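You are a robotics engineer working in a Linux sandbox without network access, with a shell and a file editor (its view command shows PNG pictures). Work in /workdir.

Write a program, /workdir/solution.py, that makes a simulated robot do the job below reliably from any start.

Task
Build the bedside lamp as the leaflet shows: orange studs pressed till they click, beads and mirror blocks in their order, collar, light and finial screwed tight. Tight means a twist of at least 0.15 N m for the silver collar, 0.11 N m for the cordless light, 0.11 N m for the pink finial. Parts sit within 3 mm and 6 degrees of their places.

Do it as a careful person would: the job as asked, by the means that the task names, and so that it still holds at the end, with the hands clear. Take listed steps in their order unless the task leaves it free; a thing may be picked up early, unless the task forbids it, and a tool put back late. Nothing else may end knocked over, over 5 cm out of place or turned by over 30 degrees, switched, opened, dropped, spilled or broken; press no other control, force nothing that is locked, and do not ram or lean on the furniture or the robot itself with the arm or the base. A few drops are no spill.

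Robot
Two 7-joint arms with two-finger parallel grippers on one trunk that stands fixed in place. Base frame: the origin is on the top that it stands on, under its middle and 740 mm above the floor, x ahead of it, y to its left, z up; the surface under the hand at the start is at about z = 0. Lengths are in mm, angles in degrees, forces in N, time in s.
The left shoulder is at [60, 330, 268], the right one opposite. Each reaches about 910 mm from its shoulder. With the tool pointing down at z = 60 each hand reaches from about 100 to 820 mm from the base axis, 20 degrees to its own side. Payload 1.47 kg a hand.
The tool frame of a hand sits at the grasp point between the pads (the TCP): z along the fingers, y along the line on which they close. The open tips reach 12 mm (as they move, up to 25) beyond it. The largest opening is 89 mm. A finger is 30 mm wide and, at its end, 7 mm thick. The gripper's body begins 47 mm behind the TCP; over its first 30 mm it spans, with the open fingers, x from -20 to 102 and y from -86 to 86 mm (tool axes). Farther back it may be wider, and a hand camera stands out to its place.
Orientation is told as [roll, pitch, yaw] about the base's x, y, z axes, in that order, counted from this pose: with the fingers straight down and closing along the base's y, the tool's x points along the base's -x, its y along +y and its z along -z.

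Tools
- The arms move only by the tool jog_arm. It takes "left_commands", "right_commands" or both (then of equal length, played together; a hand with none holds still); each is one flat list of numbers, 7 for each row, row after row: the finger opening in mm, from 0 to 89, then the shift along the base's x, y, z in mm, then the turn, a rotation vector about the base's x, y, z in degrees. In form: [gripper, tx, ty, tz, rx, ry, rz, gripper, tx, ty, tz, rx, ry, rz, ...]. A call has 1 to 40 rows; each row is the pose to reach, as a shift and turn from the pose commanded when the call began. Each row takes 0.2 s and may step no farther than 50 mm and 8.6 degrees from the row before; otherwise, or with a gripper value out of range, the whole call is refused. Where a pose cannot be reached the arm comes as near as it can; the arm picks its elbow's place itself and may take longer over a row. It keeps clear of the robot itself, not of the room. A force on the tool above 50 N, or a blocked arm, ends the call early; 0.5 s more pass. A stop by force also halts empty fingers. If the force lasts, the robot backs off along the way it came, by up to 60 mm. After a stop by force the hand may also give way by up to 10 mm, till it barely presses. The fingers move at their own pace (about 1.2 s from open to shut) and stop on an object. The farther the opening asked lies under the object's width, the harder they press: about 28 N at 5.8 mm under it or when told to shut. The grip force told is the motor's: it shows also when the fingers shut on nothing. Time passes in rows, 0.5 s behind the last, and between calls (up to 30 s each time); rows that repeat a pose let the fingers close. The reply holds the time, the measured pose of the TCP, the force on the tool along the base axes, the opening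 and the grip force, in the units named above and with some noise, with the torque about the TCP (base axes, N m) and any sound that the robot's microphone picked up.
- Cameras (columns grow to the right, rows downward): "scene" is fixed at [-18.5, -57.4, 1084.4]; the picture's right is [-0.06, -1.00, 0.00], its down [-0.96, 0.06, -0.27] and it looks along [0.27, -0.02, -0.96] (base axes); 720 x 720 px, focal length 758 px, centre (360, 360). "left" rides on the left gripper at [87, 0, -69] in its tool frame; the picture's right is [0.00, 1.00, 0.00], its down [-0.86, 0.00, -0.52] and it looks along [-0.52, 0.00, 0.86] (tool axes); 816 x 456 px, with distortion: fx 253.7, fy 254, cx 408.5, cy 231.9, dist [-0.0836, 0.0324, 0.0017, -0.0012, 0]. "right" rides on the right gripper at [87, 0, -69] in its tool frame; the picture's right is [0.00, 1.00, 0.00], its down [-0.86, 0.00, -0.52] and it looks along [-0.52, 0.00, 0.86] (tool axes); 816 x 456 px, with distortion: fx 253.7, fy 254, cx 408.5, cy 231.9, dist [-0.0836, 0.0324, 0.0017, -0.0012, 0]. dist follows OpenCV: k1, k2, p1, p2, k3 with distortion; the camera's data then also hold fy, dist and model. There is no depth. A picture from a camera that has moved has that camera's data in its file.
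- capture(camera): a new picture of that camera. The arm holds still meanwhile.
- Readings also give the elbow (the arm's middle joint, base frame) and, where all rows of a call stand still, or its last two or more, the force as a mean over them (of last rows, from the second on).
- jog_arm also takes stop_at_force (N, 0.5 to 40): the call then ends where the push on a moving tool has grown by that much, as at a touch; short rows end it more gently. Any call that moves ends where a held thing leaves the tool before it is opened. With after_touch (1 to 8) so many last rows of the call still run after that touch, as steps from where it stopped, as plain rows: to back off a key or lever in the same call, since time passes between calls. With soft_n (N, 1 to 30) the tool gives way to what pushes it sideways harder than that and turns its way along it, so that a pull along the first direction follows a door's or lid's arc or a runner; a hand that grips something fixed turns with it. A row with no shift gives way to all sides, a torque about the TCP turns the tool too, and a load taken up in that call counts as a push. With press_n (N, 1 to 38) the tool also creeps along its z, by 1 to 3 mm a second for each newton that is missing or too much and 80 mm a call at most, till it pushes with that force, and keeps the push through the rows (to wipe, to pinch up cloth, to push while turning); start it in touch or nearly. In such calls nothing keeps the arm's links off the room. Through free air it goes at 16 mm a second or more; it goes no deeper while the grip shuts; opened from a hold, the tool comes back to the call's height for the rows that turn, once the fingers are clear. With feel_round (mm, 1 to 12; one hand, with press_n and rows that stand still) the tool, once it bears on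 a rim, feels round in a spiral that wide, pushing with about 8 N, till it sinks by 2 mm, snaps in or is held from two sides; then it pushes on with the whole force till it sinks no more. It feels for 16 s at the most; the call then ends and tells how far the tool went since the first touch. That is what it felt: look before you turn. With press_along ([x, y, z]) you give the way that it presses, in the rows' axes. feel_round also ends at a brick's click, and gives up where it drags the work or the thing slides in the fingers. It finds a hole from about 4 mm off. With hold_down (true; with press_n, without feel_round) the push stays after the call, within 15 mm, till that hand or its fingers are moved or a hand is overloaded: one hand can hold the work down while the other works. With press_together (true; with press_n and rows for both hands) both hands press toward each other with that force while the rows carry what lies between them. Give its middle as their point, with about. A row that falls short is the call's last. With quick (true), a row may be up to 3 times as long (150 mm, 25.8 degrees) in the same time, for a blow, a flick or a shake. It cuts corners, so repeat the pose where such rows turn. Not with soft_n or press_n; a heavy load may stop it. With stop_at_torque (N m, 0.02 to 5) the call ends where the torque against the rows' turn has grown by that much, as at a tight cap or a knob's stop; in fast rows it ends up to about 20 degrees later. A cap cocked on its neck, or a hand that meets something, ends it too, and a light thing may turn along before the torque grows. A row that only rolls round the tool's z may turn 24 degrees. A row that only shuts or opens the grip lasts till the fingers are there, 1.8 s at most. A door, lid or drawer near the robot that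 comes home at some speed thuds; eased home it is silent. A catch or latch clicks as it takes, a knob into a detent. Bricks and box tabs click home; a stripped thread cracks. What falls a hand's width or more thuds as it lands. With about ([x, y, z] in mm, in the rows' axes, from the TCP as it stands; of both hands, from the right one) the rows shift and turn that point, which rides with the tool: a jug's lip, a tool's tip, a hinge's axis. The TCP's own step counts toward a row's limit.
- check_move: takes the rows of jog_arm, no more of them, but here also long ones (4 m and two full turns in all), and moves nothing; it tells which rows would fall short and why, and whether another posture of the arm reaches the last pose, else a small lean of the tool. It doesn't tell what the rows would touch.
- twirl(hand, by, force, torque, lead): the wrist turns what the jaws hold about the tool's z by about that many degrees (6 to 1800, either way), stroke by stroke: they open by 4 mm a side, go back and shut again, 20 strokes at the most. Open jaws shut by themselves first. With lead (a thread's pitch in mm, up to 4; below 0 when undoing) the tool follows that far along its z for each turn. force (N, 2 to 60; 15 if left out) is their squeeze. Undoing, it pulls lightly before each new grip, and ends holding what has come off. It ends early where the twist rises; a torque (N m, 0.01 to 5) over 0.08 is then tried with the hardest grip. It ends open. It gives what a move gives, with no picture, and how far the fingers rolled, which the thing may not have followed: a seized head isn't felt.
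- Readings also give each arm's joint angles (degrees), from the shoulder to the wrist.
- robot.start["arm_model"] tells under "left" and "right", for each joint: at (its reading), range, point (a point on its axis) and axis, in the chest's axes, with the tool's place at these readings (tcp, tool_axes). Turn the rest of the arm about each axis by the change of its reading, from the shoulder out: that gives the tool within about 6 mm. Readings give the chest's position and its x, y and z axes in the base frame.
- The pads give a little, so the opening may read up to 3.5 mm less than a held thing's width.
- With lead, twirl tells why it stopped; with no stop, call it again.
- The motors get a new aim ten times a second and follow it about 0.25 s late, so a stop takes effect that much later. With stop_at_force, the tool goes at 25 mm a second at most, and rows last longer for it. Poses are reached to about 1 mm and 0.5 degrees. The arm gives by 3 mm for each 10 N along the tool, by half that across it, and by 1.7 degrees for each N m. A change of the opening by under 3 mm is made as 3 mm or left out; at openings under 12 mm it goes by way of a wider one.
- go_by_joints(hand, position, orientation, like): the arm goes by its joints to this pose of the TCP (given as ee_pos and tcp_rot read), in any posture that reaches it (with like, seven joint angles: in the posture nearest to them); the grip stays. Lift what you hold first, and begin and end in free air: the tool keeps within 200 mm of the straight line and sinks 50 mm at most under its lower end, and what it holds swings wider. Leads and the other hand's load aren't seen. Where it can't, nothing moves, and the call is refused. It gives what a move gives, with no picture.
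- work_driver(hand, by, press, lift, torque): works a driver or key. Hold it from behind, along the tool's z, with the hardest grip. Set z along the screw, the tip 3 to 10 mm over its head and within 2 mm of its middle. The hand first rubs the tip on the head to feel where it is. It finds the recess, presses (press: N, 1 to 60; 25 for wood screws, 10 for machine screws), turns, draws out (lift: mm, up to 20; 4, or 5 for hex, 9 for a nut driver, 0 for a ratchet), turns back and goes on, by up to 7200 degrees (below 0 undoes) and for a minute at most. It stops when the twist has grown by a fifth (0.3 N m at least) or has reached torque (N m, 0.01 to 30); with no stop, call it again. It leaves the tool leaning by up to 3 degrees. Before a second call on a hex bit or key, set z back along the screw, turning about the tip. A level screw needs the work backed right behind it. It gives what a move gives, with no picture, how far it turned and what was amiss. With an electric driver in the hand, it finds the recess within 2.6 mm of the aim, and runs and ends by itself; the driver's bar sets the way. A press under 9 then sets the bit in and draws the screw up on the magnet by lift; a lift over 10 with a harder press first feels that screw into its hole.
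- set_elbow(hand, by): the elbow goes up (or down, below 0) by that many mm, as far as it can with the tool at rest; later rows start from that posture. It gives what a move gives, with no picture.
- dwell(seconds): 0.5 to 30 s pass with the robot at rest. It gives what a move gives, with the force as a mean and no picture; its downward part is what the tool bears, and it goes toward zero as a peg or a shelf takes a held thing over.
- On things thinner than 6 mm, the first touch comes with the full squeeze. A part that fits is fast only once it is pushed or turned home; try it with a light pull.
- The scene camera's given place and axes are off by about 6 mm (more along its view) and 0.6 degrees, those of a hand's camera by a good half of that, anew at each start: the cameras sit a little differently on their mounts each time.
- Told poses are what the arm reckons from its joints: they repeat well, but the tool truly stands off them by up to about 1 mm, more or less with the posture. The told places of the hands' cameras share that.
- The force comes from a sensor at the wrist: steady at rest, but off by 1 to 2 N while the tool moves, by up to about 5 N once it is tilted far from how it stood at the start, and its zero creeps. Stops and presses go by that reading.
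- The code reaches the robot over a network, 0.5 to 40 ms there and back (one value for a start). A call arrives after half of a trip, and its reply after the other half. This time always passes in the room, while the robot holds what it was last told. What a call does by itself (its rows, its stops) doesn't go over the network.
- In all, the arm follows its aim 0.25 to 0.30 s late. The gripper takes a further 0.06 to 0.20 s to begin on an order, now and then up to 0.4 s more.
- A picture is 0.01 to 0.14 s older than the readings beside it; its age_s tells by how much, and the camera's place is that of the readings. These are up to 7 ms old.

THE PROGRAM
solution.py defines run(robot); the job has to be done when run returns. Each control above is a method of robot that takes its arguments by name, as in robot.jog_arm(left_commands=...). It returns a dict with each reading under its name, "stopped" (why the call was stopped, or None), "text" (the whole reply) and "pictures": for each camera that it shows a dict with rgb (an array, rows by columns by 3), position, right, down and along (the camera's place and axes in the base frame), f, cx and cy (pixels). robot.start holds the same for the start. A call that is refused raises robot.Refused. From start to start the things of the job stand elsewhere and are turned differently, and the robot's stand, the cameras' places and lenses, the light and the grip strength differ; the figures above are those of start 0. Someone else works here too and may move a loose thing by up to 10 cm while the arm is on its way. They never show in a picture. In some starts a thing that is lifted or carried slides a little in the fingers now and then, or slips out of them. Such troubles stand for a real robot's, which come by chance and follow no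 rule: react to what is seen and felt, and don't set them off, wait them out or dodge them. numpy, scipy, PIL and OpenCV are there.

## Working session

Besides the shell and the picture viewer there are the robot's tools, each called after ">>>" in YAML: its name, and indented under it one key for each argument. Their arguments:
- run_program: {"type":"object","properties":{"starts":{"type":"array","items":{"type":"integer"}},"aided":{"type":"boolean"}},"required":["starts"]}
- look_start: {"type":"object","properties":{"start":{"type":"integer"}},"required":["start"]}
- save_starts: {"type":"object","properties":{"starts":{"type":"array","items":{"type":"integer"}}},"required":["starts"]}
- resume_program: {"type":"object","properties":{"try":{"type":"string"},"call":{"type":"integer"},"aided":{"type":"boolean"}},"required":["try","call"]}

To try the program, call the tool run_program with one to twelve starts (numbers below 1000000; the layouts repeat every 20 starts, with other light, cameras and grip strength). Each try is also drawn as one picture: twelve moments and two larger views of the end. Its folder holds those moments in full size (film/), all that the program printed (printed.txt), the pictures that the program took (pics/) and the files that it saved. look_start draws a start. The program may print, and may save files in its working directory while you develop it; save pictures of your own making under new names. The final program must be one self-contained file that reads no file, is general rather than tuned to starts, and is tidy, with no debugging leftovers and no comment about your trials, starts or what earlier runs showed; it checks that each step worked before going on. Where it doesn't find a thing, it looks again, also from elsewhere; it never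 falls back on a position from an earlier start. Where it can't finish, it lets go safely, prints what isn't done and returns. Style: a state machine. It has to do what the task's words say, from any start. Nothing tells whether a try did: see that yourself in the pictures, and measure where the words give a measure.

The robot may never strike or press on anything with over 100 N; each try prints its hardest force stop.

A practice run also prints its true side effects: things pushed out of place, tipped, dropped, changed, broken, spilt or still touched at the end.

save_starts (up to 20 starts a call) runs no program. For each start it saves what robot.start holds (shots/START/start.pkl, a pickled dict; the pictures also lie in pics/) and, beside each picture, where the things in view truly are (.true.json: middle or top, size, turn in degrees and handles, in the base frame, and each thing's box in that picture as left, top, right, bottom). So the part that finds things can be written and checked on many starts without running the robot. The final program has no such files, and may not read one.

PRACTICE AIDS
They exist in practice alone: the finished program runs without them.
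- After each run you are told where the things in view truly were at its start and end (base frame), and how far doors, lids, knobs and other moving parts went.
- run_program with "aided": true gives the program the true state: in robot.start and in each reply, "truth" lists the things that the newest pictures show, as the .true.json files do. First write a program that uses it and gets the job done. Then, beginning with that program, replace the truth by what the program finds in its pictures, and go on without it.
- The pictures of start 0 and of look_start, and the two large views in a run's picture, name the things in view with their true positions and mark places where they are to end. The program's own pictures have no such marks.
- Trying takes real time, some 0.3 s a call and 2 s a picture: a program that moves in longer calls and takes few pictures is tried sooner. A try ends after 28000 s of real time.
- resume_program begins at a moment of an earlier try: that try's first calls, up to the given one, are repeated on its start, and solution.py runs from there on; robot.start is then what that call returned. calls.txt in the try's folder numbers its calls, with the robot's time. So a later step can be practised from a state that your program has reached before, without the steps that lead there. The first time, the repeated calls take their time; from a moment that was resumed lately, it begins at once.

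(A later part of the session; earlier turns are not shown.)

```bash
cd /workdir && cat src/d_vision.py src/e_room.py
```

```text
# ----------------------------------------------------------------------------- pictures

class Mount:
    """How a camera sits on its hand: as told, and the error (shift and turn in its own axes) of that."""

    def __init__(self, picture, position, frame):
        axes = Rotation.from_matrix(np.array([picture[key] for key in ("right", "down", "along")]).T).as_matrix()
        self.place, self.axes = (picture["position"] - position) @ frame, frame.T @ axes
        self.error = np.zeros(6)


def sample(image, pixels):
    """The image's values at these places."""
    if not pixels.size:
        return np.zeros((*pixels.shape[:-1], 3))
    flat = np.clip(pixels.reshape(-1, 2), -9, 9999).astype(np.float32)
    rows = np.pad(flat, ((0, -len(flat) % 512), (0, 0))).reshape(-1, 512, 2)
    values = cv2.remap(image, rows, None, cv2.INTER_LINEAR)
    return values.reshape(rows.shape[0] * 512, -1)[:len(flat)].reshape(*pixels.shape[:-1], -1)


class View:
    """One picture of a hand camera, with its colours balanced on the grey mat."""

    def __init__(self, picture, mount, fingers, opening):
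        self.mount, self.fingers = mount, fingers
        self.focal = np.array([picture["f"], picture.get("fy", picture["f"])])
        self.middle = np.array([picture["cx"], picture["cy"]])
        self.distortion = picture.get("dist", np.zeros(5))
        self.settle()
        self.rgb = np.ascontiguousarray(picture["rgb"], np.uint8)
        self.free = np.zeros(self.rgb.shape[:2], np.uint8)
        self.free[5:-5, 5:-5] = 1
        for points in hand_outlines(opening):
            self.cover(placed(points, fingers.foot, fingers.frame))
        pixels = self.project(lattice(np.arange(200, 460, 8), np.arange(-330, 330, 8), [MAT_TOP]))
        mat = sample(self.rgb, pixels)[sample(self.free, pixels)[:, 0] > 0]
        grey = mat[np.ptp(mat, axis=1) < 0.4 * mat.max(1)]
        self.grey = np.float32(np.median(grey, axis=0) if len(grey) > 30 else np.median(self.rgb)) + 1
        red, green, blue = cv2.split(cv2.GaussianBlur(self.rgb / self.grey, (0, 0), 0.6))
        light = red + green + blue + 0.4
        self.features = cv2.merge([np.log(light + 1.1), 1.3 * (red - blue) / light, (red + blue - 2 * green) / light])

    def settle(self):
        """Takes over the latest calibration."""
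        mount, hand = self.mount, self.fingers
        self.position = hand.foot + hand.frame @ (mount.place + mount.axes @ mount.error[:3])
        self.axes = hand.frame @ mount.axes @ turn(mount.error[3:])

    def shrunk(self, by):
        """The same view in coarser pixels, where only large outlines count."""
        small = copy(self)
        small.focal, small.middle = self.focal / by, (self.middle + 0.5) / by - 0.5
        small.free, small.features = (cv2.resize(image, None, fx=1 / by, fy=1 / by, interpolation=cv2.INTER_AREA)
                                      for image in (self.free, self.features))
        return small

    def project(self, points):
        local = (points - self.position) @ self.axes
        depth = np.maximum(local[..., 2], np.hypot(local[..., 0], local[..., 1]) / 2.2 + 1e-6)
        x, y = local[..., 0] / depth, local[..., 1] / depth
        k1, k2, p1, p2, k3 = self.distortion
        r = x * x + y * y
        gain = 1 + r * (k1 + r * (k2 + r * k3))
        bent = [x * gain + 2 * p1 * x * y + p2 * (r + 2 * x * x), y * gain + 2 * p2 * x * y + p1 * (r + 2 * y * y)]
        return np.stack(bent, -1) * self.focal + self.middle

    def cover(self, points):
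        """Leaves out what lies behind these points."""
        hull = cv2.convexHull(self.project(points).astype(np.int32))
        cv2.fillConvexPoly(self.free, hull, 0)
        cv2.polylines(self.free, [hull], True, 0, 5)

    def shows(self, points):
        return sample(self.free, self.project(points))[..., 0] > 0

    def contrast(self, pixels, normals, signs):
        """How strongly the picture changes across these places; with signs, in that way only."""
        step = sample(self.features, pixels - normals * 0.8) - sample(self.features, pixels + normals * 0.8)
        return np.where(signs.any(-1), np.maximum((step * signs).sum(-1), 0), np.sqrt((step * step).sum(-1)))

    def outline(self, part):
        """The part's edges that show: points, pixels, outward normals, signs and weights in pixels."""
        edges = part.kind.edges
        sight = (self.position - part.foot) @ part.frame - edges[:, 0]
        one, other = (sight * edges[:, 2]).sum(1) > 0, (sight * edges[:, 3]).sum(1) > 0
        shown = (one != other) | (one & (edges[:, 4, 0] > 0))
        shown[shown] = self.shows(placed(edges[shown, 0], part.foot, part.frame)) | (part.kind is FINGERS)
        edges, rim = edges[shown], (one != other)[shown]
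        points, along, outward = np.moveaxis(edges[:, :3] + edges[:, 3:4] * [[0], [0], [1]], 1, 0) @ part.frame.T
        points = points + part.foot
        pixels, ahead, beside = self.project(np.stack([points, points + along, points + outward]))
        normals = unit((ahead - pixels)[:, ::-1] * [1, -1])
        normals[rim & (((beside - pixels) * normals).sum(1) < 0)] *= -1
        signs = edges[:, 5] * (rim | (edges[:, 2] == edges[:, 3]).all(1))[:, None]
        return points, pixels, normals, signs, np.linalg.norm(ahead - pixels, axis=1) * edges[:, 4, 1]


def firmness(contrast):
    """From 0 for the mat's grain to 1 for a sure edge."""
    return contrast ** 2 / (contrast ** 2 + 0.1 ** 2)


def match_edges(part, view, reach):
    """For each edge point of a part, the best edge of the picture within reach pixels.

    Gives the points, how their pixel moves across the edge for each mm, the miss in pixels,
    the edge's firmness and the length that the point stands for.
    """
    points, pixels, normals, signs, lengths = view.outline(part)
    if not len(points):
        return points, points, lengths, lengths, lengths
    offsets = np.arange(-reach - 0.5, reach + 0.6, 0.5)
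    across = view.contrast(pixels[:, None] + normals[:, None] * offsets[:, None], normals[:, None], signs[:, None])
    before, here, after = across[:, :-2], across[:, 1:-1], across[:, 2:]
    peaks = (here >= before) & (here > after)
    merit = peaks * np.sqrt(here) * firmness(here) * np.exp(-0.8 * (offsets[1:-1] / reach) ** 2)
    best = np.arange(len(points)), merit.argmax(1)
    bend = np.minimum(before[best] + after[best] - 2 * here[best], -1e-6)
    miss = offsets[best[1] + 1] + np.clip(0.25 * (before[best] - after[best]) / bend, -0.25, 0.25)
    slopes = ((view.project(points[:, None] + np.eye(3)) - pixels[:, None]) * normals[:, None]).sum(-1)
    return points, slopes, miss, firmness(here[best]) * peaks[best], lengths


def rate(part, views):
    """Scores a pose by the share of its outline that lies on edges, and by how much edge it explains."""
    found, whole = 0.0, 1e-6
    for view in views:
        _, _, miss, firm, lengths = match_edges(part, view, 2)
        found += lengths @ (firm * np.exp(-miss ** 2 / 1.5))
        whole += lengths.sum()
    part.score, part.evidence = found / whole, found - 0.25 * whole
    return part


def adjust(sightings, reaches, mounts=()):
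    """Moves parts, and with mounts also the cameras, till outlines and pictures agree.

    Each sighting is a part, its views, and the rows (shift in mm, turn in degrees) of the ways
    in which it may move, each as long as a likely error.
    """
    starts = np.cumsum([6 * len(mounts)] + [len(ways) for _, _, ways in sightings])
    mount_ways = np.array([5, 5, 5, 0.5, 0.5, 0.5])
    for reach in reaches:
        rows, misses, weights = [], [], []
        for (part, views, ways), start in zip(sightings, starts):
            for view in views:
                points, slopes, miss, firm, lengths = match_edges(part, view, reach)
                row = np.zeros((len(points), starts[-1]))
                swing = np.radians(np.cross(points - part.centre, slopes))
                row[:, start:start + len(ways)] = np.c_[slopes, swing] @ ways.T
                if view.mount in mounts:
                    swing = np.radians(np.cross(points - view.position, slopes))
                    first = 6 * mounts.index(view.mount)
                    row[:, first:first + 6] = -np.c_[slopes @ view.axes, swing @ view.axes] * mount_ways
                rows.append(row)
                misses.append(miss)
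                weights.append(firm * lengths)
        rows, misses, weights = np.vstack(rows), np.concatenate(misses), np.concatenate(weights)
        step = np.zeros(starts[-1])
        for scale in (reach, reach / 2, reach / 3):
            weighted = rows.T * (weights / (1 + ((misses - rows @ step) / scale) ** 2) ** 2)
            step = np.linalg.solve(weighted @ rows + 3 * np.eye(len(step)), weighted @ misses)
        for i, mount in enumerate(mounts):
            mount.error += step[6 * i:6 * i + 6] * mount_ways
        for (part, views, ways), start in zip(sightings, starts):
            change = step[start:start + len(ways)] @ ways
            centre, spin = part.centre, turn(change[3:])
            part.foot, part.frame = centre + change[:3] + spin @ (part.foot - centre), spin @ part.frame
            for view in views if mounts else ():
                view.settle()


FIXED = np.zeros((0, 6))
SLIDING = np.diag([3.0, 3, 0, 0, 0, 3])[[0, 1, 5]]
SETTLING = np.diag([3.0, 3, 1, 0, 0, 3])[[0, 1, 2, 5]]
TUMBLING = np.diag([3.0, 3, 3, 6, 6, 6])


def slide(part, views, span):
    """Shifts a part over the table, by up to span, to where its outline meets the most edges."""
    steps = np.linspace(-span, span, 2 * int(np.ceil(span / 2)) + 1)
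    shifts = lattice(steps, steps, [0])
    found, whole = np.zeros(len(shifts)), 1e-6
    for view in views:
        points, pixels, normals, signs, lengths = view.outline(part)
        if len(points):
            moves = view.project(points + np.eye(3)[:, None]) - pixels
            found += firmness(view.contrast(pixels + np.tensordot(shifts, moves, 1), normals, signs)) @ lengths
            whole += lengths.sum()
    part.foot, part.evidence = part.foot + shifts[found.argmax()], found.max() - 0.25 * whole
    return part


def ranked(parts):
    return sorted(parts, key=lambda part: -part.evidence)


def likeness(colours, name):
    """From 0 to 1: how well these colours, balanced on the mat, go with a colour's name."""
    red, green, blue = np.moveaxis(colours + 0.03, -1, 0)
    warmth, redness, light = (red - blue) / (red + blue), (red - green) / (red + green), (red + green + blue) / 3
    plain = (0.2 - np.abs(warmth)) / 0.06
    measure = {"orange": (warmth - 0.45) / 0.2,
               "pink": np.minimum(redness - 0.25, 0.55 - warmth) / 0.1,
               "blue": (-0.15 - warmth) / 0.2,
               "dark": (0.75 - light) / 0.45,
               "pale": np.minimum(plain, (light - 0.6) / 0.2),
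               "white": np.minimum(plain, (light - 1.2) / 0.3)}[name]
    return np.clip(measure, 0, 1)


def seen_from_above(views, points, measure):
    """Mean over the views of what measure makes of the colours at a grid of points; steep views count more."""
    total, weights = 0.0, 1e-9
    for view in views:
        pixels = view.project(points)
        weight = sample(view.free, pixels)[..., 0] * unit(view.position - points)[..., 2] ** 3
        total, weights = total + weight * measure(sample(view.rgb, pixels) / view.grey, weight > 0), weights + weight
    return np.float32(total / (weights + 0.05))


def standing_out(colours, shown, on_mat):
    """From 0 to 1: how much each colour of a grid differs from the ground round it."""
    shades = np.log(colours + 0.2)
    for ground in (on_mat, ~on_mat):
        shades[ground] -= np.median(shades[ground & shown], axis=0) if (ground & shown).any() else 0
    shades[~shown] = 0
    shades -= (cv2.medianBlur(np.clip(shades * 100 + 128, 0, 255).astype(np.uint8), 41) - 128.0) / 100
    return np.clip((np.abs(shades).max(-1) + np.abs(shades[..., 0] - shades[..., 2])) / 0.3 - 0.25, 0, 1)


def edginess(colours, shown):
    """From 0 to 1: how surely each place of a grid lies on an edge."""
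    slopes = np.hypot(*np.gradient(np.log(colours + 0.2), axis=(0, 1)))
    return firmness(slopes.max(-1)) * cv2.erode(np.uint8(shown), np.ones((3, 3)))


def rim_fit(edges, radius, square):
    """How well a circle or a square of this radius, in cells, meets the edges round each place of a grid."""
    steps = np.arange(-int(radius * 1.5) - 3, int(radius * 1.5) + 4)
    grid, fits = lattice(steps, steps, [0]).reshape(len(steps), -1, 3), []
    for angle in range(0, 90 if square else 1, 5):
        off = np.linalg.norm(grid @ turn(UP * angle), np.inf if square else 2, axis=-1) - radius
        rim, around = np.exp(-(off / 0.8) ** 2), np.exp(-(off / 3) ** 2)
        fits.append(cv2.filter2D(edges, -1, rim / rim.sum() - 0.8 * around / around.sum()))
    return np.max(fits, 0)


# ----------------------------------------------------------------------------- the room

LEAST_SCORE, SURE_SCORE = 0.25, 0.36
CELL = 3.0           # of the grid on which the table is searched
DEBUG = []  # DEV


def resting(kind, spot, floor, tilt=0.0, angle=0.0):
    """A part on a floor with its middle over a spot, turned or tipped towards some angle."""
    axis = UP * np.cos(np.radians(tilt)) + heading(angle) * np.sin(np.radians(tilt))
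    part = Part(kind, np.zeros(3), upright_frame(axis, angle))
    part.foot = (spot - part.centre) * [1, 1, 0] + UP * (floor - part.bottom)
    return part


class Room:
    """What has been seen so far: the mat, the lamp as far as it is built, and the loose parts."""

    def __init__(self):
        self.mat = Solid.box((120, -600, -10), (470, 600, MAT_TOP))
        self.columns = []
        self.base = None
        self.loose = []
        self.built = []          # in the axes of the base, so that they move with it
        self.begin_step()

    def begin_step(self):
        self.unchecked = False   # the step's part may be on the lamp, but that is not confirmed
        self.clicks = 0          # heard of the step's stud, less the pops with which it came off again
        self.last_seen = None    # where something went missing
        self.phantoms = []       # what seemed a part from afar and was none from close by
        self.may_lean = True     # the hand has not yet failed at the step's lean

    @property
    def step(self):
        return LEAFLET[len(self.built)]

    @property
    def place(self):
        """The step's part as it is to end."""
        return self.on_base(self.step.part)

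    @property
    def lean(self):
        """Of the hand that fits the step's part."""
        return self.step.lean * self.may_lean

    @property
    def rail(self):
        """How far ahead the mat ends, at the rail before the leaflet."""
        return self.mat.centre[0] + self.mat.half[0]

    @property
    def lamp(self):
        """The shape by which the lamp is found now."""
        return LAMPS[len(self.stack())]

    def on_base(self, part):
        return part.moved(self.base.foot, self.base.frame)

    def stack(self):
        """All that is or may be on the base, in its axes."""
        return self.built + ([self.step.part] if self.unchecked else [])

    def floor(self, point):
        """Height of what lies under a point: the table, the mat or the base's plate."""
        below = point * [1, 1, 0]
        height = MAT_TOP * (self.mat.distance(below) < 0)
        if self.base:
            height = height + PLATE_TOP * (self.base.solids()[0].distance(below + UP * (MAT_TOP + 5)) < 0)
        return height

    def top(self):
        """Height that a hand and its load have to pass over."""
        lamp = MAT_TOP + max([POST_TOP] + [part.at(part.kind.height)[2] for part in self.stack()])
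        return max([lamp] + [part.points()[:, 2].max() for part in self.loose if part.kind is SHADE])

    def furniture(self):
        rail, lean = self.rail, turn([0, 36, 0])
        leaflet = Solid(np.array([rail + 14, self.mat.centre[1], 0]) + lean @ [20, 0, 165],
                        np.array([20, 250, 175]), lean)
        return [Solid.box((-400, -900, -100), (900, 900, 0)), self.mat, leaflet,
                Solid.box((rail, -700, 0), (rail + 12, 700, 26)), Solid.box((rail + 215, -900, 0), (1200, 900, 1500))]

    def parts(self):
        return self.loose + ([self.base, *map(self.on_base, self.stack())] if self.base else [])

    def solids(self, without=None):
        parts = [part for part in self.parts() if not part.is_same(without)]
        return self.furniture() + [solid for part in parts for solid in part.solids()]

    def measure_mat(self, views):
        """Finds the mat's edges, where its grey meets the wood."""
        def span(xs, ys, axis):
            points = lattice(xs, ys, [MAT_TOP]).reshape(len(xs), -1, 3)
            woody = seen_from_above(views, points, lambda colours, _: colours[..., 0] > 1.3 * colours[..., 2] + 0.02)
            steps, wood = (xs, ys)[axis], np.median(woody, axis=1 - axis) > 0.5
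            middle = len(steps) // 2
            if not (wood[:middle].any() and wood[middle:].any()):
                raise Setback("the mat's edges do not show")
            return steps[:middle][wood[:middle]].max() - 1, steps[middle:][wood[middle:]].min() + 1

        near, far = span(np.arange(60.0, 600), np.arange(-300.0, 300, 10), 0)
        right, left = span(np.arange(near + 20, far - 20, 8), np.arange(-680.0, 680), 1)
        self.mat = Solid.box((near, right, -10), (far, left, MAT_TOP))

    def best_views(self, point, views, most=5):
        """The nearest views in which nothing stands before a point."""
        solids = STAND + self.columns + [solid for part in self.parts()
                                         if np.linalg.norm(part.centre - point) > 15 for solid in part.solids()]
        views = [view for view in views if view.shows(point)
                 and clearance(solids, np.linspace(point, view.position, 50)[2:], enough=1.0) > 0]
        return sorted(views, key=lambda view: np.linalg.norm(view.position - point))[:most]

    def locate(self, kind, spot, views):
        """The poses near a spot in which the part can rest, the one that fits the views best first."""
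        span = 4.0 if kind.large else 12.0
        floors = set(self.floor(spot + lattice([-1, 1], [-1, 1], [0]) * (kind.radius + 2)))
        poses = []
        for tilt in (0, *kind.tilts):
            angles = np.arange(0, kind.period or 1, 6) if tilt % 180 == 0 else np.arange(0, 360, 20)
            guesses = [slide(resting(kind, spot, floor, tilt, angle), views, span)
                       for floor, angle in product(floors, angles)]
            for guess in ranked(guesses)[:3]:
                adjust([(guess, views, TUMBLING if tilt % 90 else SETTLING)], (3, 3, 2, 2, 2))
                sunk = min(np.array(list(floors)) - guess.bottom, key=abs)
                rate(guess, views)
                guess.evidence *= 1.0 if tilt == 0 else 0.9 if len(floors) > 1 or tilt > 45 else 0.65
                guess.evidence *= np.exp(-(sunk / 7) ** 2)
                guess.foot = guess.foot + UP * sunk * (tilt % 90 == 0)
                if tilt % 90 == 0 or guess.tilt > 12:
                    poses.append(guess)
        if self.may_have_fallen(kind) and ranked(poses)[0].score < 0.55:
            poses += self.locate_fallen(kind, spot, views)
        return ranked(poses)

    def may_have_fallen(self, kind):
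        """Whether this is the shade and the hand may have lost it."""
        return kind is SHADE and self.step.kind is SHADE and self.base is not None

    def locate_fallen(self, kind, spot, views):
        """Poses near a spot in which the shade hangs on the light, leans on something or lies on its side."""
        hangs, guesses, poses = apart(spot, self.base.foot) < 50, [], []
        coarse, medium = ([view.shrunk(by) for view in views] for by in (6, 2))
        for tilt, angle in product((12, 28, 44, 60) if hangs else (12, 28, 90), range(0, 360, 15)):
            guess = resting(kind, spot, MAT_TOP, tilt, angle)
            guess.foot[2] += self.place.centre[2] - guess.centre[2] - 0.4 * tilt if hangs else 0
            guesses.append(slide(guess, coarse, 24.0))
        guesses = ranked(guesses)[:20]
        for guess in guesses:
            adjust([(guess, coarse, TUMBLING * 3)], (3, 3, 3, 2, 2, 2))
        for guess in ranked(rate(guess, coarse) for guess in guesses)[:8]:
            adjust([(guess, medium, TUMBLING)], (4, 3, 2))
            spun = [Part(kind, guess.foot, guess.frame @ turn(UP * angle)) for angle in range(0, kind.period, 6)]
            poses.append(ranked(rate(part, medium) for part in spun)[0])
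            adjust([(poses[-1], views, TUMBLING)], (4, 3, 2, 2))
        return [part for part in poses if rate(part, views).score > LEAST_SCORE + 0.05]

    def locate_fitted(self, views):
        """The step's part if it shows in its place, else None."""
        place = self.place
        guesses = [rate(Part(place.kind, place.at(height), turn(UP * angle) @ place.frame), views)
                   for angle in range(0, place.kind.period or 1, 5) for height in (0, 2, 4.5, place.kind.travel)]
        part = ranked(guesses)[0]
        adjust([(part, views, SETTLING[2:])], (3, 2, 2, 2))
        audit('check', rate(part, views), views, 'high %.1f askew %.1f' % (part.foot[2] - place.foot[2], wrap(part.yaw - place.yaw, 90)))  # DEV
        high = part.foot[2] - place.foot[2]
        return part if rate(part, views).score > LEAST_SCORE and -4 < high < 4 + place.kind.travel else None

    def forget_moved(self, views, around):
        """Drops the loose parts near a point that the views do not show where they were."""
        for part in [part for part in self.loose if apart(part.centre, around) < 160]:
            near = self.best_views(part.centre, views)
            if len(near) > 1 and rate(slide(part, near, 2.0), near).score < 0.6 * LEAST_SCORE:
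                audit('forgot', part, near)  # DEV
                self.loose.remove(part)

    def spots(self, kind, views, by_rim=False):
        """Free places where a kind's colour or its rim shows, the likeliest first."""
        def measure(colours, shown):
            like = likeness(colours, kind.colour)
            return like * standing_out(colours, shown, floor > 0) if kind.colour == "pale" else like

        low, high = self.mat.centre - self.mat.half, self.mat.centre + self.mat.half
        xs = np.arange(low[0] - 230, high[0] + 15, CELL)
        points = lattice(xs, np.arange(low[1] - 110, high[1] + 110, CELL), [0]).reshape(len(xs), -1, 3)
        floor, size, height = self.floor(points), kind.radius / CELL, kind.blocks[0][2]
        if by_rim:
            points[..., 2] = MAT_TOP + height - 1
            evidence = rim_fit(seen_from_above(views, points, edginess), size, kind.square)
        else:
            points[..., 2] = floor + min(height * 0.7, kind.radius * 1.4)
            like = seen_from_above(views, points, measure)
            evidence = cv2.GaussianBlur(like, (0, 0), size * 0.5) - 0.6 * cv2.GaussianBlur(like, (0, 0), size * 1.6)
        peaks = (evidence == cv2.dilate(evidence, np.ones((9, 9)))) & (evidence > 0.06)
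        peaks[:2] = peaks[:, :2] = peaks[:, -2:] = False
        return [spot for spot in points[peaks][np.argsort(-evidence[peaks])] if self.is_vacant(spot, 0)]

    def is_vacant(self, spot, radius):
        """Whether a thing of this radius can lie at a spot."""
        taken = STAND[:1] + self.columns + [part.solids()[-1 if part is self.base else 0] for part in self.parts()
                                            if part is self.base or part.foot[2] < 60]
        return spot[0] < self.rail and clearance(taken, np.linspace(spot * [1, 1, 0], spot, 4)) > radius

    def search(self, kinds, views, around=None):
        """Adds to the room as many parts of these kinds as show in the views."""
        wanted, found = list(kinds), []
        for kind in dict.fromkeys(kinds):
            likely = [self.spots(kind, views, kind.large)]
            if self.may_have_fallen(kind):
                likely += [self.spots(kind, views), [self.place.centre]]
            close = ([spot for spot in spots if around is None or apart(spot, around) < 200] for spots in likely)
            for spot in chain(*(spots[:wanted.count(kind) + (2 if kind.large else 12)] for spots in close)):
                near = self.best_views(spot, views)
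                if len(near) > 1:
                    found.append(self.locate(kind, spot, near)[0])
                    found[-1].score -= 0.1 * sum(map(found[-1].is_same, self.phantoms))
        for part in sorted(found, key=lambda part: (part.kind.colour not in TINTS, -part.score)):
            possible = self.may_have_fallen(part.kind) or self.is_vacant(part.centre, 0.4 * part.kind.radius)
            if part.kind in wanted and part.score > LEAST_SCORE and possible:
                wanted.remove(part.kind)
                if part.kind is self.lamp:
                    self.base = part
                else:
                    self.loose.append(part)
            elif DEBUG: DEBUG.append(part)  # DEV
```

```bash
cd /workdir && cat src/f_arm.py src/g_plans.py
```

```text
# ----------------------------------------------------------------------------- moving an arm

@dataclass
class Approach:
    """A straight way in to a pose, from a posture above everything on the table."""
    arm: "Arm"
    position: np.ndarray
    frame: np.ndarray
    way_out: np.ndarray
    opening: float
    entry: np.ndarray
    cost: float

    def is_like(self, other):
        return self.arm is other.arm and np.abs(self.entry - other.entry).max() < 25


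class Arm:
    """One arm with its gripper and camera."""

    def __init__(self, robot, side, room):
        self.robot, self.side, self.room = robot, side, room
        self.sign = 1 if side == "left" else -1
        self.chain = Chain(robot.start["arm_model"][side], np.array(robot.start["chest position"]))
        self.home = self.posture([230, self.sign * 630, 430], 180 + self.sign * 50)
        self.other = None
        self.load = None
        self.opening = FULL_OPEN
        self.way_out, self.entry_height = UP, 0.0
        self.chance, self.variety = np.random.default_rng(0), 0.0
        self.read(robot.start)
        self.idle_force = self.force
        self.mount = Mount(robot.start["pictures"][side], self.position, self.frame)

    def read(self, reply):
        self.position = np.array(reply[self.side + "_ee_pos"], float)
        self.frame = Rotation.from_euler("xyz", reply[self.side + "_tcp_rot"], degrees=True).as_matrix() @ TOOL_DOWN
        self.joints = np.array(reply[self.side + "_joint angles"], float)
        self.force = np.array(reply[self.side + "_contact_force"], float)
        self.width = reply[self.side + "_grip_width"]
        self.stopped, self.rolled = reply["stopped"], reply.get("fingers rolled", 0.0)
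        self.listen(reply)
        self.reply = reply  # DEV

    def listen(self, reply):
        heard = str(reply.get("heard"))
        self.room.clicks = max(self.room.clicks + heard.count("snap") - heard.count("pop"), 0)

    def call(self, control, **arguments):
        try:
            self.read(getattr(self.robot, control)(**arguments))
        except self.robot.Refused as refusal:
            note("    refused", control, refusal, self.joints, arguments.get("like"))  # DEV
            raise Setback(f"{control} was refused") from refusal
        trace(self, control, arguments)  # DEV
        if self.load and self.width < self.load.kind.width - 5:
            name, self.load, self.room.last_seen = self.load.kind.name, None, self.position
            raise Setback(f"the {name} slipped out of the fingers")

    @property
    def held(self):
        """The load in the base frame."""
        return self.load.moved(self.position, self.frame)

    @property
    def push(self):
        """The force on the tool, less what the sensor reads in free air."""
        return self.force - self.idle_force

    @property
    def give(self):
        """By how much that force has bent the arm."""
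        return self.frame @ (GIVE * (self.push @ self.frame))

    def look(self):
        reply = self.robot.capture(camera=self.side)
        self.listen(reply)
        view = View(reply["pictures"][self.side], self.mount, Part(FINGERS, self.position, self.frame), self.width)
        record(self, view, reply)  # DEV
        return view

    # Straight moves

    def rows(self, shift, spin, pace):
        count = int(np.ceil(max(np.linalg.norm(shift) / pace, np.linalg.norm(spin) / 8, 1)))
        shares = np.r_[np.linspace(0, 1, min(count, 39) + 1)[1:], 1][:, None]
        rows = np.c_[np.full(len(shares), self.opening), shares * shift, shares * spin]
        return {self.side + "_commands": rows.ravel().tolist()}

    def nudge(self, shift, spin=(0, 0, 0), pace=4.0, **options):
        """Moves the pose that the motors aim at."""
        self.call("jog_arm", **self.rows(shift, spin, pace), **options)

    def jog(self, position, frame=None, pace=40.0, **options):
        spin = turn_between(self.frame, self.frame if frame is None else frame)
        self.nudge(position - self.position, spin, pace, **options)

    def is_at(self, position, frame, within=3.0):
        return (np.linalg.norm(position - self.position) < within
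                and np.linalg.norm(turn_between(self.frame, frame)) < within)

    def move(self, position, frame=None, pace=40.0, **options):
        """Goes straight to a pose and makes sure that it got there."""
        frame = self.frame if frame is None else frame
        self.jog(position, frame, pace, **options)
        if not self.stopped and not self.is_at(position, frame, 2.0):
            self.jog(position, frame, pace, **options)
        if not self.is_at(position, frame):
            raise Setback(f"the {self.side} hand did not get through")

    def can_move(self, position, frame):
        rows = self.rows(position - self.position, turn_between(self.frame, frame), 40.0)
        return "every row is in reach" in self.robot.check_move(**rows)["text"]

    def stand(self, rows=1, **options):
        self.call("jog_arm", **{self.side + "_commands": [self.opening, 0, 0, 0, 0, 0, 0] * rows}, **options)

    def set_opening(self, opening):
        self.opening = float(np.clip(opening, 0, FULL_OPEN))
        self.stand()

    def release(self):
        """Opens the fingers and tells where the load was left."""
        part, self.load = self.held, None
        self.set_opening(part.kind.width + SPREAD)
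        return part

    # Moves in touch

    def relax(self):
        """Gives way to what pushes on the tool, till it is nearly free."""
        for _ in range(6):
            if np.abs(self.give).max() > 0.55:
                self.nudge(self.give)

    def feel_down(self, push, spiral):
        """Feels round on a rim for the way in, and pushes on till the load sinks no more."""
        self.stand(5, press_n=push, feel_round=spiral, press_along=[0, 0, -1])
        self.relax()

    def press_for_click(self, most):
        """Pushes down step by step, giving way sideways, till a click or that force; then lets off."""
        way = np.zeros(3)
        while not self.room.clicks and self.push[2] < most and way[2] > -3 * most * GIVE[2]:
            shift = np.round(self.give * [1, 1, 0] - UP * 2)
            self.nudge(shift)
            if self.stopped:
                return
            way += shift
        self.nudge(-way)

    def is_held_back(self):
        """Whether the load resists a light pull."""
        self.nudge(UP * 4, pace=0.8, stop_at_force=4)
        held = bool(self.stopped) or self.push[2] < -3
        note('    pull', held)  # DEV
        self.relax()
        return held

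    # Keeping clear

    def posture(self, position, yaw):
        return self.chain.solve(np.array([position], float), hand_frame(yaw)[None])[0][0]

    def solids(self, q):
        """This arm in a posture, with the room that the robot wants between it and the other one."""
        model, balls = self.chain, self.chain.links(q[None])[0]
        position, frame = model.pose(q)
        waist = model.foot + UP * 160
        rods = ((model.foot, waist, 100), (waist, model.shoulder + UP * 90, 135), (model.shoulder, balls[3], 125),
                (balls[3], balls[8], 125), (balls[8], position + frame[:, 2] * 50, 150))
        return [Solid.rod(*rod) for rod in rods]

    def gaps(self, q, position, frame, opening, solids, other):
        """Room left for the fingers and for the rest of the arm."""
        robot = STAND + other
        own = robot + self.chain.column
        fingers = placed(finger_points(opening), position, frame)
        rest = np.minimum(clearance(solids + own, placed(BODY, position, frame)),
                          clearance(solids + robot, self.chain.links(q), Chain.LINK_RADII))
        return np.minimum(clearance(solids, fingers), clearance(own, fingers) - 5), rest

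    def level(self, frame):
        """Height of the TCP at which the hand and its load pass over everything."""
        points = np.vstack([BODY, finger_points(20.0)] + ([self.load.points()] if self.load else []))
        return self.room.top() + 30 - (points @ np.swapaxes(frame, -1, -2))[..., 2].min(-1)

    def approaches(self, position, frame, opening, cost, solids, way_out=UP):
        """Those of the poses that the arm can come to on a straight way."""
        q, fine = self.chain.solve(position, frame)
        way_out = np.broadcast_to(way_out, position.shape)
        rise = np.maximum(self.level(frame) - position[:, 2], 0) / way_out[:, 2]
        cost = cost + np.abs(q) @ [0, 0, 1 / 60, 0, 1 / 120, 0, 1 / 360] + (q[:, 2] / 55) ** 2
        cost += 0.6 * self.is_parked + self.chance.uniform(0, self.variety, len(q))
        left, parked = np.flatnonzero(fine), self.other.solids(self.other.home)
        finger_gap, body_gap, slack = np.full((3, len(q)), 40.0)
        for share in (0, 0.04, 0.1, 0.18, 0.28, 0.4, 0.52, 0.64, 0.76, 0.88, 1):
            if not len(left):
                return []
            at = position[left] + way_out[left] * (rise[left] * share)[:, None]
            q[left], fine = self.chain.follow(q[left], at, frame[left], 3)
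            fingers, rest = self.gaps(q[left], at, frame[left], opening, solids, parked)
            finger_gap[left], body_gap[left] = np.minimum(finger_gap[left], fingers), np.minimum(body_gap[left], rest)
            slack[left] = np.minimum(slack[left], self.chain.slack(q[left]))
            left = left[fine & (fingers > 0.5) & (rest > 4) & (slack[left] > 4)]
        cost = cost + 20 / np.maximum(body_gap, 1) + 20 / np.maximum(slack, 1)
        return [Approach(self, position[i], frame[i], way_out[i], opening, q[i], cost[i]) for i in left]

    # Long moves

    def is_clear(self, start, end):
        """Whether the arm and its load pass everything while the joints turn evenly."""
        q = np.linspace(start, end, int(np.abs(end - start).max() / 4) + 2)
        position, frame, _, _ = self.chain.forward(q)
        other = self.other.solids(self.other.joints)
        gaps = [*self.gaps(q, position, frame, self.width, self.room.solids(), other),
                position[:, 2] - self.level(frame) + 28]
        if self.load:
            solids = self.room.furniture() + STAND + self.chain.column + other
            gaps.append(clearance(solids, placed(self.load.points(), position, frame)))
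        gap = np.min(gaps, 0)
        return gap.min() > min(12, gap[0] - 1, gap[-1] - 1)

    def raised(self, q, by):
        position, frame = self.chain.pose(q)
        return self.chain.follow(q[None], position + UP * by, frame, 8)[0][0]

    def rise(self, most=np.inf):
        """Backs out the way it came in, and goes up to above everything."""
        goal = min(self.level(self.frame), self.position[2] + most)
        entry = goal if self.way_out[2] > 0.99 else min(goal, self.entry_height)
        for way, height in ((self.way_out, entry), (UP, goal)):
            if height - self.position[2] > 3:
                self.jog(self.position + way * (height - self.position[2]) / way[2])
        if goal - self.position[2] > 15:
            raise Setback(f"the {self.side} hand cannot rise")

    def travel(self, goal):
        """Goes by the joints to a posture, over everything on the table."""
        self.rise()
        middle = self.posture([330, self.sign * 230, self.room.top() + 200], 180)
        lifted = [[self.raised(self.joints, by), self.raised(goal, by)] for by in (60, 130, 200)]
        routes = [[], lifted[0][:1], lifted[0][1:], [middle], *lifted, [lifted[1][0], middle, lifted[1][1]]]
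        for route in routes:
            stops = [self.joints, *route, goal]
            if all(self.is_clear(a, b) for a, b in zip(stops, stops[1:])):
                for q in stops[1:]:
                    self.go_by_joints(q)
                return
        raise Setback(f"no free way for the {self.side} arm")

    def go_by_joints(self, q):
        """Turns the joints evenly to a posture, in stages where the hand swings wide."""
        path = self.chain.forward(np.linspace(self.joints, q, 9))[0]
        swing = np.linalg.norm(path - np.linspace(path[0], path[-1], 9), axis=1).max()
        if swing > 130 or path[:, 2].min() < path[[0, -1], 2].min() - 35:
            self.go_by_joints((self.joints + q) / 2)
            return self.go_by_joints(q)
        position, frame = self.chain.pose(q)
        if np.abs(q - self.joints).max() > 2:
            angles = Rotation.from_matrix(frame @ TOOL_DOWN).as_euler("xyz", degrees=True)
            self.call("go_by_joints", hand=self.side, position=position.tolist(), orientation=angles.tolist(),
                      like=q.tolist())
            if not self.is_at(position, frame, 6.0):
                raise Setback(f"the {self.side} arm stopped on its way")
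        self.way_out, self.idle_force = UP, self.force

    @property
    def is_parked(self):
        return self.is_at(*self.chain.pose(self.home), 10.0)

    def park(self):
        if not self.is_parked:
            self.travel(self.home)

    def reaches(self, approach):
        """Goes to the start of an approach, and tells whether the robot confirms the way in from there."""
        self.rise()
        load = self.load
        try:
            self.travel(approach.entry)
        except Setback:
            if self.load is not load:
                raise
            note('   travel failed', sys.exc_info()[1])  # DEV
            return False
        self.way_out, self.entry_height = approach.way_out, self.position[2]
        return self.can_move(approach.position, approach.frame) or bool(note('   way in refused', np.round(approach.position), np.round(approach.entry)))  # DEV
        return self.can_move(approach.position, approach.frame)


# ----------------------------------------------------------------------------- choosing hand poses

LEANS = np.arange(-40, 86, 5)
LEANED = np.array([hand_frame(0, lean) for lean in LEANS])


def cheapest(arms, position, frame, cost, ways, solids):
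    """Yields approaches to the poses that can be reached, the cheapest first.

    Each way is an opening, a slant (0 from above, 1 along the fingers) and what it costs.
    """
    found, order = [], np.argsort(cost)
    for start in range(0, len(order), 60):
        batch = order[start:start + 60]
        while found and found[0].cost < cost[batch[0]] + 2:
            yield found.pop(0)
        for arm, (opening, slant, extra) in product(arms, ways):
            way_out = unit(UP * (1 - slant) - frame[batch, :, 2] * slant)
            found += arm.approaches(position[batch], frame[batch], opening, cost[batch] + extra, solids, way_out)
        found.sort(key=lambda approach: approach.cost)
    yield from found


def from_above(arms, point, held_at, frames, opening):
    """Approaches that lower a point, given in the tool frame, onto a point of the room."""
    frames, solids = np.array(frames), arms[0].room.solids()
    return cheapest(arms, point - frames @ held_at, frames, np.zeros(len(frames)), [(opening, 0, 0)], solids)


def viewpoints(arms, point, distance, earlier, solids, subject):
    """Approaches from which a camera sees a point, from another side than the earlier views."""
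    yaws, leans = lattice(np.arange(0, 360, 20), [0, -20, -40, 20], [0]).T[:2]
    frame = np.array([hand_frame(yaw, lean) for yaw, lean in zip(yaws, leans)])
    position = point - frame[:, :, 2] * distance
    lens = position + frame @ LENS
    cost = np.abs(leans + 8) / 12
    for view in earlier:
        cost += 3 * np.maximum(unit(lens - point) @ unit(view.position - point) - 0.65, 0) / 0.35 * 2
    sight = np.linspace(point, lens, 40, axis=1)[:, 3:]
    cost += 10 * (clearance(solids + STAND + arms[0].room.columns, sight) < 8)
    in_the_way = solids + (subject.solids() if subject else [])
    yield from cheapest(arms, position, frame, cost, [(FULL_OPEN, 1, 0)], in_the_way)


def rightings(load):
    """For each lean of the hand: what it costs to set its load down so, and the TCP's height over the floor."""
    kind, upward = load.kind, LEANED[:, 2].T
    under_load = -(load.points() @ upward).min(0)
    under_hand = np.maximum(6 - (BODY @ upward).min(0), 1.5 - (finger_points(kind.width) @ upward).min(0))
    fall = np.maximum(under_hand - under_load, 0)
    tilt = np.degrees(np.arccos(np.clip(load.axis @ upward, -1, 1)))
    cost = np.where(tilt < kind.wobble, 6 * (tilt / kind.wobble) ** 2, 15 + np.abs(tilt - 90) / 3)
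    return cost + fall / 3 + (LEANS / 60) ** 4, under_load + fall


def can_fit(load, room):
    """Whether a part sits straight and deep enough in the fingers to go to its place as it is."""
    kind, grip = load.kind, load.at(load.kind.grip)
    if angle_between(load.axis, UP @ hand_frame(0, room.lean)) > 6 or tip_reach(kind.width) - grip[2] < kind.depth / 4:
        return False
    if not room.lean:
        return abs(grip[0]) < (3.0 if kind.twist else 7.0)
    post = Solid.rod(load.foot, load.at(room.step.lead_in), POST_RADIUS)
    return (abs(grip[0]) < 12 and post.distance(BODY).min() > 4.2
            and ((finger_points(kind.width) - load.foot) @ load.axis).min() > -0.8)


def grip_yaws(part):
    """Yaws of the hand that suit a part, each with its cost: the fingers should close across its axis."""
    if part.kind.square:
        return [(bearing(side) + turned, 0) for side in part.frame.T[:2] if abs(side[2]) < 0.4 for turned in (90, 270)]
    lying = np.hypot(*part.axis[:2])
    askew = [(turned, abs(np.sin(np.radians(turned))) * lying) for turned in range(0, 360, 15)]
    return [(bearing(part.axis) + turned, 30 * share * (share > 0.1)) for turned, share in askew if share < 0.6]


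def grips(arms, part):
    """Approaches that take a part by its sides: fit for its place if that can be, else fit for righting it."""
    kind, room = part.kind, arms[0].room
    shares = (1, 0.7, 0.45, 0.2) + (1.5,) * int(60 < part.tilt < 120)
    poses = []
    for (yaw, askew), lean in product(grip_yaws(part), LEANS):
        frame = hand_frame(yaw, lean)
        tried = lean % 10 == 0 or lean == room.lean or part.tilt > 8 and not askew
        for shift, share in product((0, -5, 5, -9, 9), shares) if tried else ():
            position = part.at(kind.grip) - frame @ [shift, 0, tip_reach(kind.width) - kind.depth * share]
            poses.append((position, frame, askew + abs(shift) / 4 + abs(lean - room.lean) / 20 + 6 * (1 - share)))
    position, frame, cost = (np.array(column) for column in zip(*poses))
    others = room.solids(part)
    free = clearance(others, placed(finger_points(kind.width), position, frame), enough=2.0) > 0.7
    position, frame, cost = position[free], frame[free], cost[free]
    for i, pose in enumerate(zip(position, frame)):
        load = part.seen_from(*pose)
        cost[i] += 0 if can_fit(load, room) else 8 + room.lean / 6 + rightings(load)[0].min()
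    for miss in lattice([-2, 2], [-2, 2], [0]) if len(cost) else ():
        fingers = placed(finger_points(kind.width + SPREAD), position + miss, frame)
        cost += 1.5 * (clearance(others, fingers, enough=2.0) < 0)
    ways = [(kind.width + SPREAD, 0.8, 1)]
    if not (kind is SHADE and part.bottom > 60):     # a shade that hangs on the light comes off along its own axis
        ways += [(kind.width + SPREAD, 0, 0), (kind.width + SPREAD / 2, 0, 3)]
    return cheapest(arms, position, frame, cost, ways, room.solids())


def landed(part):
    """How a part comes to rest on the mat when it is let go."""
    return resting(part.kind, part.centre, MAT_TOP, 0 if part.tilt < part.kind.wobble else 90,
                   part.yaw if part.tilt < 10 else bearing(part.axis))


def set_downs(arm):
    """Approaches that put the arm's load on a free spot of the mat, as upright as can be and good to take again."""
    room, load = arm.room, arm.load
    inner = room.mat.half - load.kind.radius
    low, high = room.mat.centre - inner + 35, room.mat.centre + inner - 50
    spots = lattice(np.arange(high[0], low[0], -30), np.arange(low[1], high[1], 30), [MAT_TOP])
    solids = [solid for part in room.parts() for solid in part.solids()]
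    free = clearance(solids, spots[:, None] + UP * 8, enough=200.0) - load.kind.radius
    lamp = room.base.foot if room.base else room.mat.centre
    awkward = 240 / np.maximum(free, 1) + np.abs(spots[:, 1] - arm.sign * 150) / 200
    for middle, room_wanted in ((arm.chain.shoulder, 310), (arm.other.chain.shoulder, 310), (lamp, 170)):
        awkward += np.maximum(room_wanted - np.linalg.norm((spots - middle)[:, :2], axis=1), 0) / 10
    costs, heights = rightings(load)
    poses = []
    for spot, i, yaw in product(np.argsort(awkward)[:25], np.argsort(costs)[:4], range(0, 360, 30)):
        frame = hand_frame(yaw, LEANS[i])
        position = (spots[spot] - frame @ load.centre) * [1, 1, 0] + UP * (MAT_TOP + heights[i])
        poses.append((position, frame, costs[i] + awkward[spot]))
    position, frame, cost = (np.array(column) for column in zip(*poses))
    found = cheapest([arm], position, frame, cost, [(load.kind.width + SPREAD, 0, 0)], room.solids())
    weighed = []
    for approach in islice(found, 14):
        part = landed(load.moved(approach.position, approach.frame))
        again = next((grip.cost for grip in grips([arm, arm.other], part)), 60)
        approach.cost += again
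        weighed.append(approach)
        if len(weighed) > 2 and again < (17 if part.tilt > 45 else 6) + room.lean / 6:
            break
    return chain(sorted(weighed, key=lambda approach: approach.cost), found)


def fittings(arm):
    """Approaches that bring the arm's load to its pin or post, square with the base."""
    load, room = arm.load, arm.room
    period = np.gcd(load.kind.period, 90) if load.kind.period else 5
    yaws = room.place.yaw - bearing(hand_frame(0, room.lean) @ load.frame[:, 0]) + np.arange(0, 360, period)
    foot = room.place.at(0 if load.kind is STUD or room.lean else room.step.lead_in)
    return from_above([arm], foot, load.foot, [hand_frame(yaw, room.lean) for yaw in yaws], load.kind.width + SPREAD)
```

```bash
cd /workdir && sed -n 1,270p src/h_builder.py
```

```text
# ----------------------------------------------------------------------------- the job

OVERVIEW = ((290, 400, 340, 180, 16), (290, 130, 340, 180, 16), (230, 130, 340, 180, -10), (330, 400, 340, 180, -15),
            (350, 60, 240, 180, 0), (350, 60, 330, 90, 0), (350, 60, 330, 270, 0), (350, 60, 240, 20, 0),
            (350, 0, 400, 180, 0))
MOST_SETBACKS, MOST_STATES = 14, 160     # in one step of the leaflet
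FEELING_PUSH, STUD_PUSH, HARDEST_PUSH = 8, 30, 40
TROUBLES = (Setback, ArithmeticError, AttributeError, LookupError, TypeError, ValueError, cv2.error)
MOST_SQUARING = 13     # by which shutting the fingers can turn a block


class LampBuilder:
    """The state machine: each state does one thing, checks it and returns the next state."""

    def __init__(self, robot):
        self.room = Room()
        self.arms = left, right = [Arm(robot, side, self.room) for side in ("left", "right")]
        left.other, right.other = right, left
        self.room.columns = left.chain.column + right.chain.column
        self.arm = left
        self.part = None         # the part that is being worked on
        self.begin_step()

    def begin_step(self):
        self.setbacks = self.states = 0
        self.room.begin_step()
        self.home = False        # sound or touch have told that the step's part is home
        self.searched = False    # it did not show in its place and has been looked for round the lamp
        self.thread_left = 0.0   # how far it has yet to be screwed

    @property
    def step(self):
        return self.room.step

    def run(self):
        state = self.survey
        while state:
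            note('STATE', state.__name__, len(self.room.built), 'sb', self.setbacks, 't', round(time.time() - T0), round(self.arm.reply['time']))  # DEV
            self.states += 1
            for arm in self.arms:
                arm.variety = min(self.setbacks, 4)
            try:
                state = state()
            except TROUBLES as setback:
                isinstance(setback, Setback) or note('CRASH', traceback.format_exc())  # DEV
                self.report(setback)
                state = self.recover
            if state and (self.setbacks > MOST_SETBACKS or self.states > MOST_STATES):
                state = self.give_up()

    def report(self, setback):
        print(f"Step {len(self.room.built) + 1}: {setback}.")
        note('SETBACK', setback)  # DEV
        self.setbacks += 1
        self.room.may_lean = self.setbacks < 7

    def enter(self, approaches):
        """Takes an arm to the start of the first approach that the robot confirms."""
        refused = []
        for approach in approaches:
            if not any(map(approach.is_like, refused)):
                self.arm = approach.arm.other
                self.arm.park()
                self.arm = approach.arm
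                if self.arm.reaches(approach):
                    return approach
                refused.append(approach)
                if len(refused) > 8:
                    break
        raise Setback("no arm can get there")

    # Finding things

    def free_arms(self):
        return [arm for arm in self.arms if not arm.load]

    def look_from(self, approaches):
        approach = self.enter(approaches)
        self.arm.opening = FULL_OPEN
        self.arm.move(approach.position, approach.frame)
        if self.arm.width < FULL_OPEN - 1.5:
            self.arm.set_opening(FULL_OPEN)
        return self.arm.look()

    def look_at(self, point, distance, earlier, subject=None):
        """A picture of a point, from another side than the earlier ones."""
        arms, solids = self.free_arms(), self.room.solids(subject)
        nearest = max(arms, key=lambda arm: arm.sign * point[1] + 60 * (arm is self.arm))
        return self.look_from(chain(viewpoints([nearest], point, distance, earlier, solids, subject),
                                    viewpoints(arms, point, distance + 70, earlier, solids, subject)))

    def overview(self):
        """Pictures of the whole mat and what lies round it."""
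        views, aside = [], 25 * heading(100 * self.setbacks) * (self.setbacks > 0)
        turns = np.array([0, -20, 20, -40, 40, -60, 60])
        for arm, (x, y, z, yaw, lean) in product(self.free_arms(), OVERVIEW):
            position = np.array([x, arm.sign * y, max(z, self.room.top() + 60)]) + aside
            frames = np.array([hand_frame(arm.sign * yaw + turned, lean) for turned in turns])
            approaches = list(cheapest([arm], np.tile(position, (len(turns), 1)), frames, np.abs(turns) / 4,
                                       [(FULL_OPEN, 0, 0)], self.room.solids()))
            if approaches:
                views.append(self.look_from(approaches))
        return views

    def at_hand(self):
        """The parts that lie loose or are held."""
        return self.room.loose + [arm.load for arm in self.arms if arm.load]

    def missing(self):
        room = self.room
        needed = Counter([step.kind for step in LEAFLET[len(room.built):]] + [room.lamp] * (room.base is None))
        needed.subtract(part.kind for part in self.at_hand())
        return list(needed.elements())

    def find_missing(self, views, around=None):
        for large in (True, False):
            self.room.search([kind for kind in self.missing() if kind.large == large], views, around)

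    def lose(self, part):
        """Forgets a part that is not where it seemed to be; it is looked for near by and everywhere in turn."""
        self.room.loose.remove(part)
        self.room.phantoms.append(part)
        self.room.last_seen = part.centre if len(self.room.phantoms) % 2 else None
        raise Setback(f"the {part.kind.name} is not where it was")

    def survey(self):
        """Finds the mat, the base and every part, and calibrates the cameras on them and on the fingers."""
        room, mounts = self.room, [arm.mount for arm in self.arms]
        views = self.overview()
        fingers = [(view.fingers, [view], FIXED) for view in views]
        adjust(fingers, (24, 16, 10, 6, 3), mounts)
        room.measure_mat(views)
        marks = [resting(kind, spot, room.floor(spot)) for kind in (STUD, PINK_BEAD, BLUE_BEAD)
                 for spot in room.spots(kind, views)[:4]]
        adjust(fingers + [(mark, room.best_views(mark.centre, views, most=30), SLIDING) for mark in marks],
               (12, 10, 8, 6, 4, 3), mounts)
        room.measure_mat(views)
        self.find_missing(views)
        adjust(fingers + [(part, room.best_views(part.centre, views, most=30), SLIDING)
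                          for part in room.parts() if part.tilt < 1], (3, 2, 2, 2), mounts)
        note('mounts', *[m.error.round(1) for m in mounts], 'mat', room.mat.centre - room.mat.half, room.mat.centre + room.mat.half, 'missing', [k.name for k in self.missing()])  # DEV
        for part in room.parts(): audit('survey', part, views)  # DEV
        if room.base is None or len(self.missing()) > 4:
            room.base, room.loose = None, []
            raise Setback("the kit does not show")
        return self.choose

    def search(self):
        """Looks for what is missing: first round where it was, then everywhere."""
        room, kind, known = self.room, self.step.kind, list(self.room.loose)
        around, room.last_seen = room.last_seen, None
        if around is None:
            views = self.overview()
        else:
            views = []
            for _ in range(3):
                views.append(self.look_at(around * [1, 1, 0] + UP * MAT_TOP, 340 if kind.large else 230, views))
            room.forget_moved(views, around)
        self.find_missing(views, around)
        for part in room.loose: part in known or audit('found', part, views)  # DEV
        strays = [part for part in room.loose if part.kind is kind and part not in known]
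        if room.unchecked and strays and kind not in self.missing():
            self.part = strays[0]
            return self.examine
        if around is None and (room.base is None or self.lacks_part()):
            room.phantoms, room.unchecked = [], room.unchecked or room.base is not None
            raise Setback(f"the {kind.name if room.base else 'lamp'} is nowhere to be seen")
        return self.choose

    def lacks_part(self):
        return all(part.kind is not self.step.kind for part in self.at_hand())

    def choose(self):
        """Decides what to do next for the leaflet's step."""
        room = self.room
        if len(room.built) == len(LEAFLET):
            return self.finish
        if room.base and room.unchecked:
            return self.check
        if room.last_seen is not None or room.base is None or self.lacks_part():
            return self.search
        for arm in self.arms:
            if arm.load:
                self.arm = arm
                return self.carry if self.is_ready(arm.load) and self.setbacks % 3 < 2 else self.set_down
        parts = [part for part in room.loose if part.kind is self.step.kind]
        if self.step.kind is SHADE:
            overhung = [part for part in room.loose if part.kind is FINIAL and apart(part.foot, room.base.foot) < 140]
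            parts = overhung or parts
        if self.part not in parts or self.setbacks % 4 == 3:
            self.part = min(parts, key=lambda part: (part is self.part, apart(part.centre, self.arm.position)))
        return self.examine

    def examine(self):
        """Looks at the part from close by, from side after side, till it is sure how it lies."""
        part, views = self.part, []
        point = part.at(part.kind.grip) if part.kind is SHADE else part.centre
        for distance in (130, 100, 100, 100):
            views.append(self.look_at(point, distance, views, part))
            if len(views) > 1:
                best, *others = self.room.locate(part.kind, part.centre, views)
                audit('examine', best, views, [(round(p.tilt), round(p.evidence)) for p in [best] + others[:4]])  # DEV
                if best.score < max(SURE_SCORE - 0.015 * self.setbacks, LEAST_SCORE) or best.centre[0] > self.room.rail:
                    self.lose(part)
                rivals = [other for other in others if angle_between(other.axis, best.axis) > 20]
                if all(rival.evidence < 0.7 * best.evidence for rival in rivals):
                    break
        part.foot, part.frame, part.score = best.foot, best.frame, best.score
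        self.room.unchecked = False
        return self.pick

    # Handling loose parts

    def is_ready(self, load):
        return load.kind is self.step.kind and can_fit(load, self.room)

    def hover(self, approaches):
        """Brings the opened fingers to right before a part."""
        approach = self.enter(approaches)
        self.arm.opening = approach.opening
        self.arm.move(approach.position + approach.way_out * 45, approach.frame)
        return approach

    def close_on(self, part, position, frame):
        """Goes the last stretch, shuts the fingers and tells whether they hold the part."""
        arm, opening = self.arm, self.arm.opening
        arm.move(position, frame, stop_at_force=10)
        arm.set_opening(0)
        if abs(arm.width - part.kind.width) > 4.5:
            arm.set_opening(opening)
            return False
        arm.load = part.seen_from(arm.position, arm.frame)
        arm.load.foot[1] -= arm.load.at(part.kind.grip)[1]
        return True

    def sight_load(self, view):
        """The load as the picture shows it, shifted across its axis."""
        arm = self.arm
        part = arm.held
        adjust([(part, [view], np.c_[part.frame.T[:2] * 2, np.zeros((2, 3))])], (6, 4, 3, 2, 2))
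        rate(part, [view])
        in_hand(arm, view, part)  # DEV
        return part.seen_from(arm.position, arm.frame)

    def pick(self):
        """Takes the part up after a last look; if it is hemmed in, its nearest neighbour comes first."""
        room, part = self.room, self.part
        approaches = grips(self.arms, part)
        best = next(approaches, None)
        if best is None:
            near = [other for other in room.loose if other is not part and apart(other.centre, part.centre) < 150]
            if not near:
                self.lose(part)
            self.part = min(near, key=lambda other: apart(other.centre, part.centre) - other.kind.radius)
            return self.examine
        approach = self.hover(chain([best], approaches))
        note('   grip', part.seen_from(approach.position, approach.frame).at(part.kind.grip).round(1), (part.axis @ approach.frame).round(2), 'opening', approach.opening, 'cost', round(approach.cost, 1))  # DEV
        arm, view, before = self.arm, self.arm.look(), part.foot
        adjust([(slide(part, [view], 4.0), [view], SLIDING[:2])], (3, 2, 2))
        audit('hover', rate(part, [view]), [view], (part.foot - before).round(1))  # DEV
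        if rate(part, [view]).score < LEAST_SCORE * 0.8:
            self.lose(part)
        room.last_seen = part.centre
        if not self.close_on(part, approach.position + part.foot - before, approach.frame):
            raise Setback(f"the fingers did not close on the {part.kind.name}")
        room.loose.remove(part)
        room.last_seen, self.home, self.searched, self.thread_left = None, False, False, part.kind.travel
        if self.is_ready(arm.load):
```

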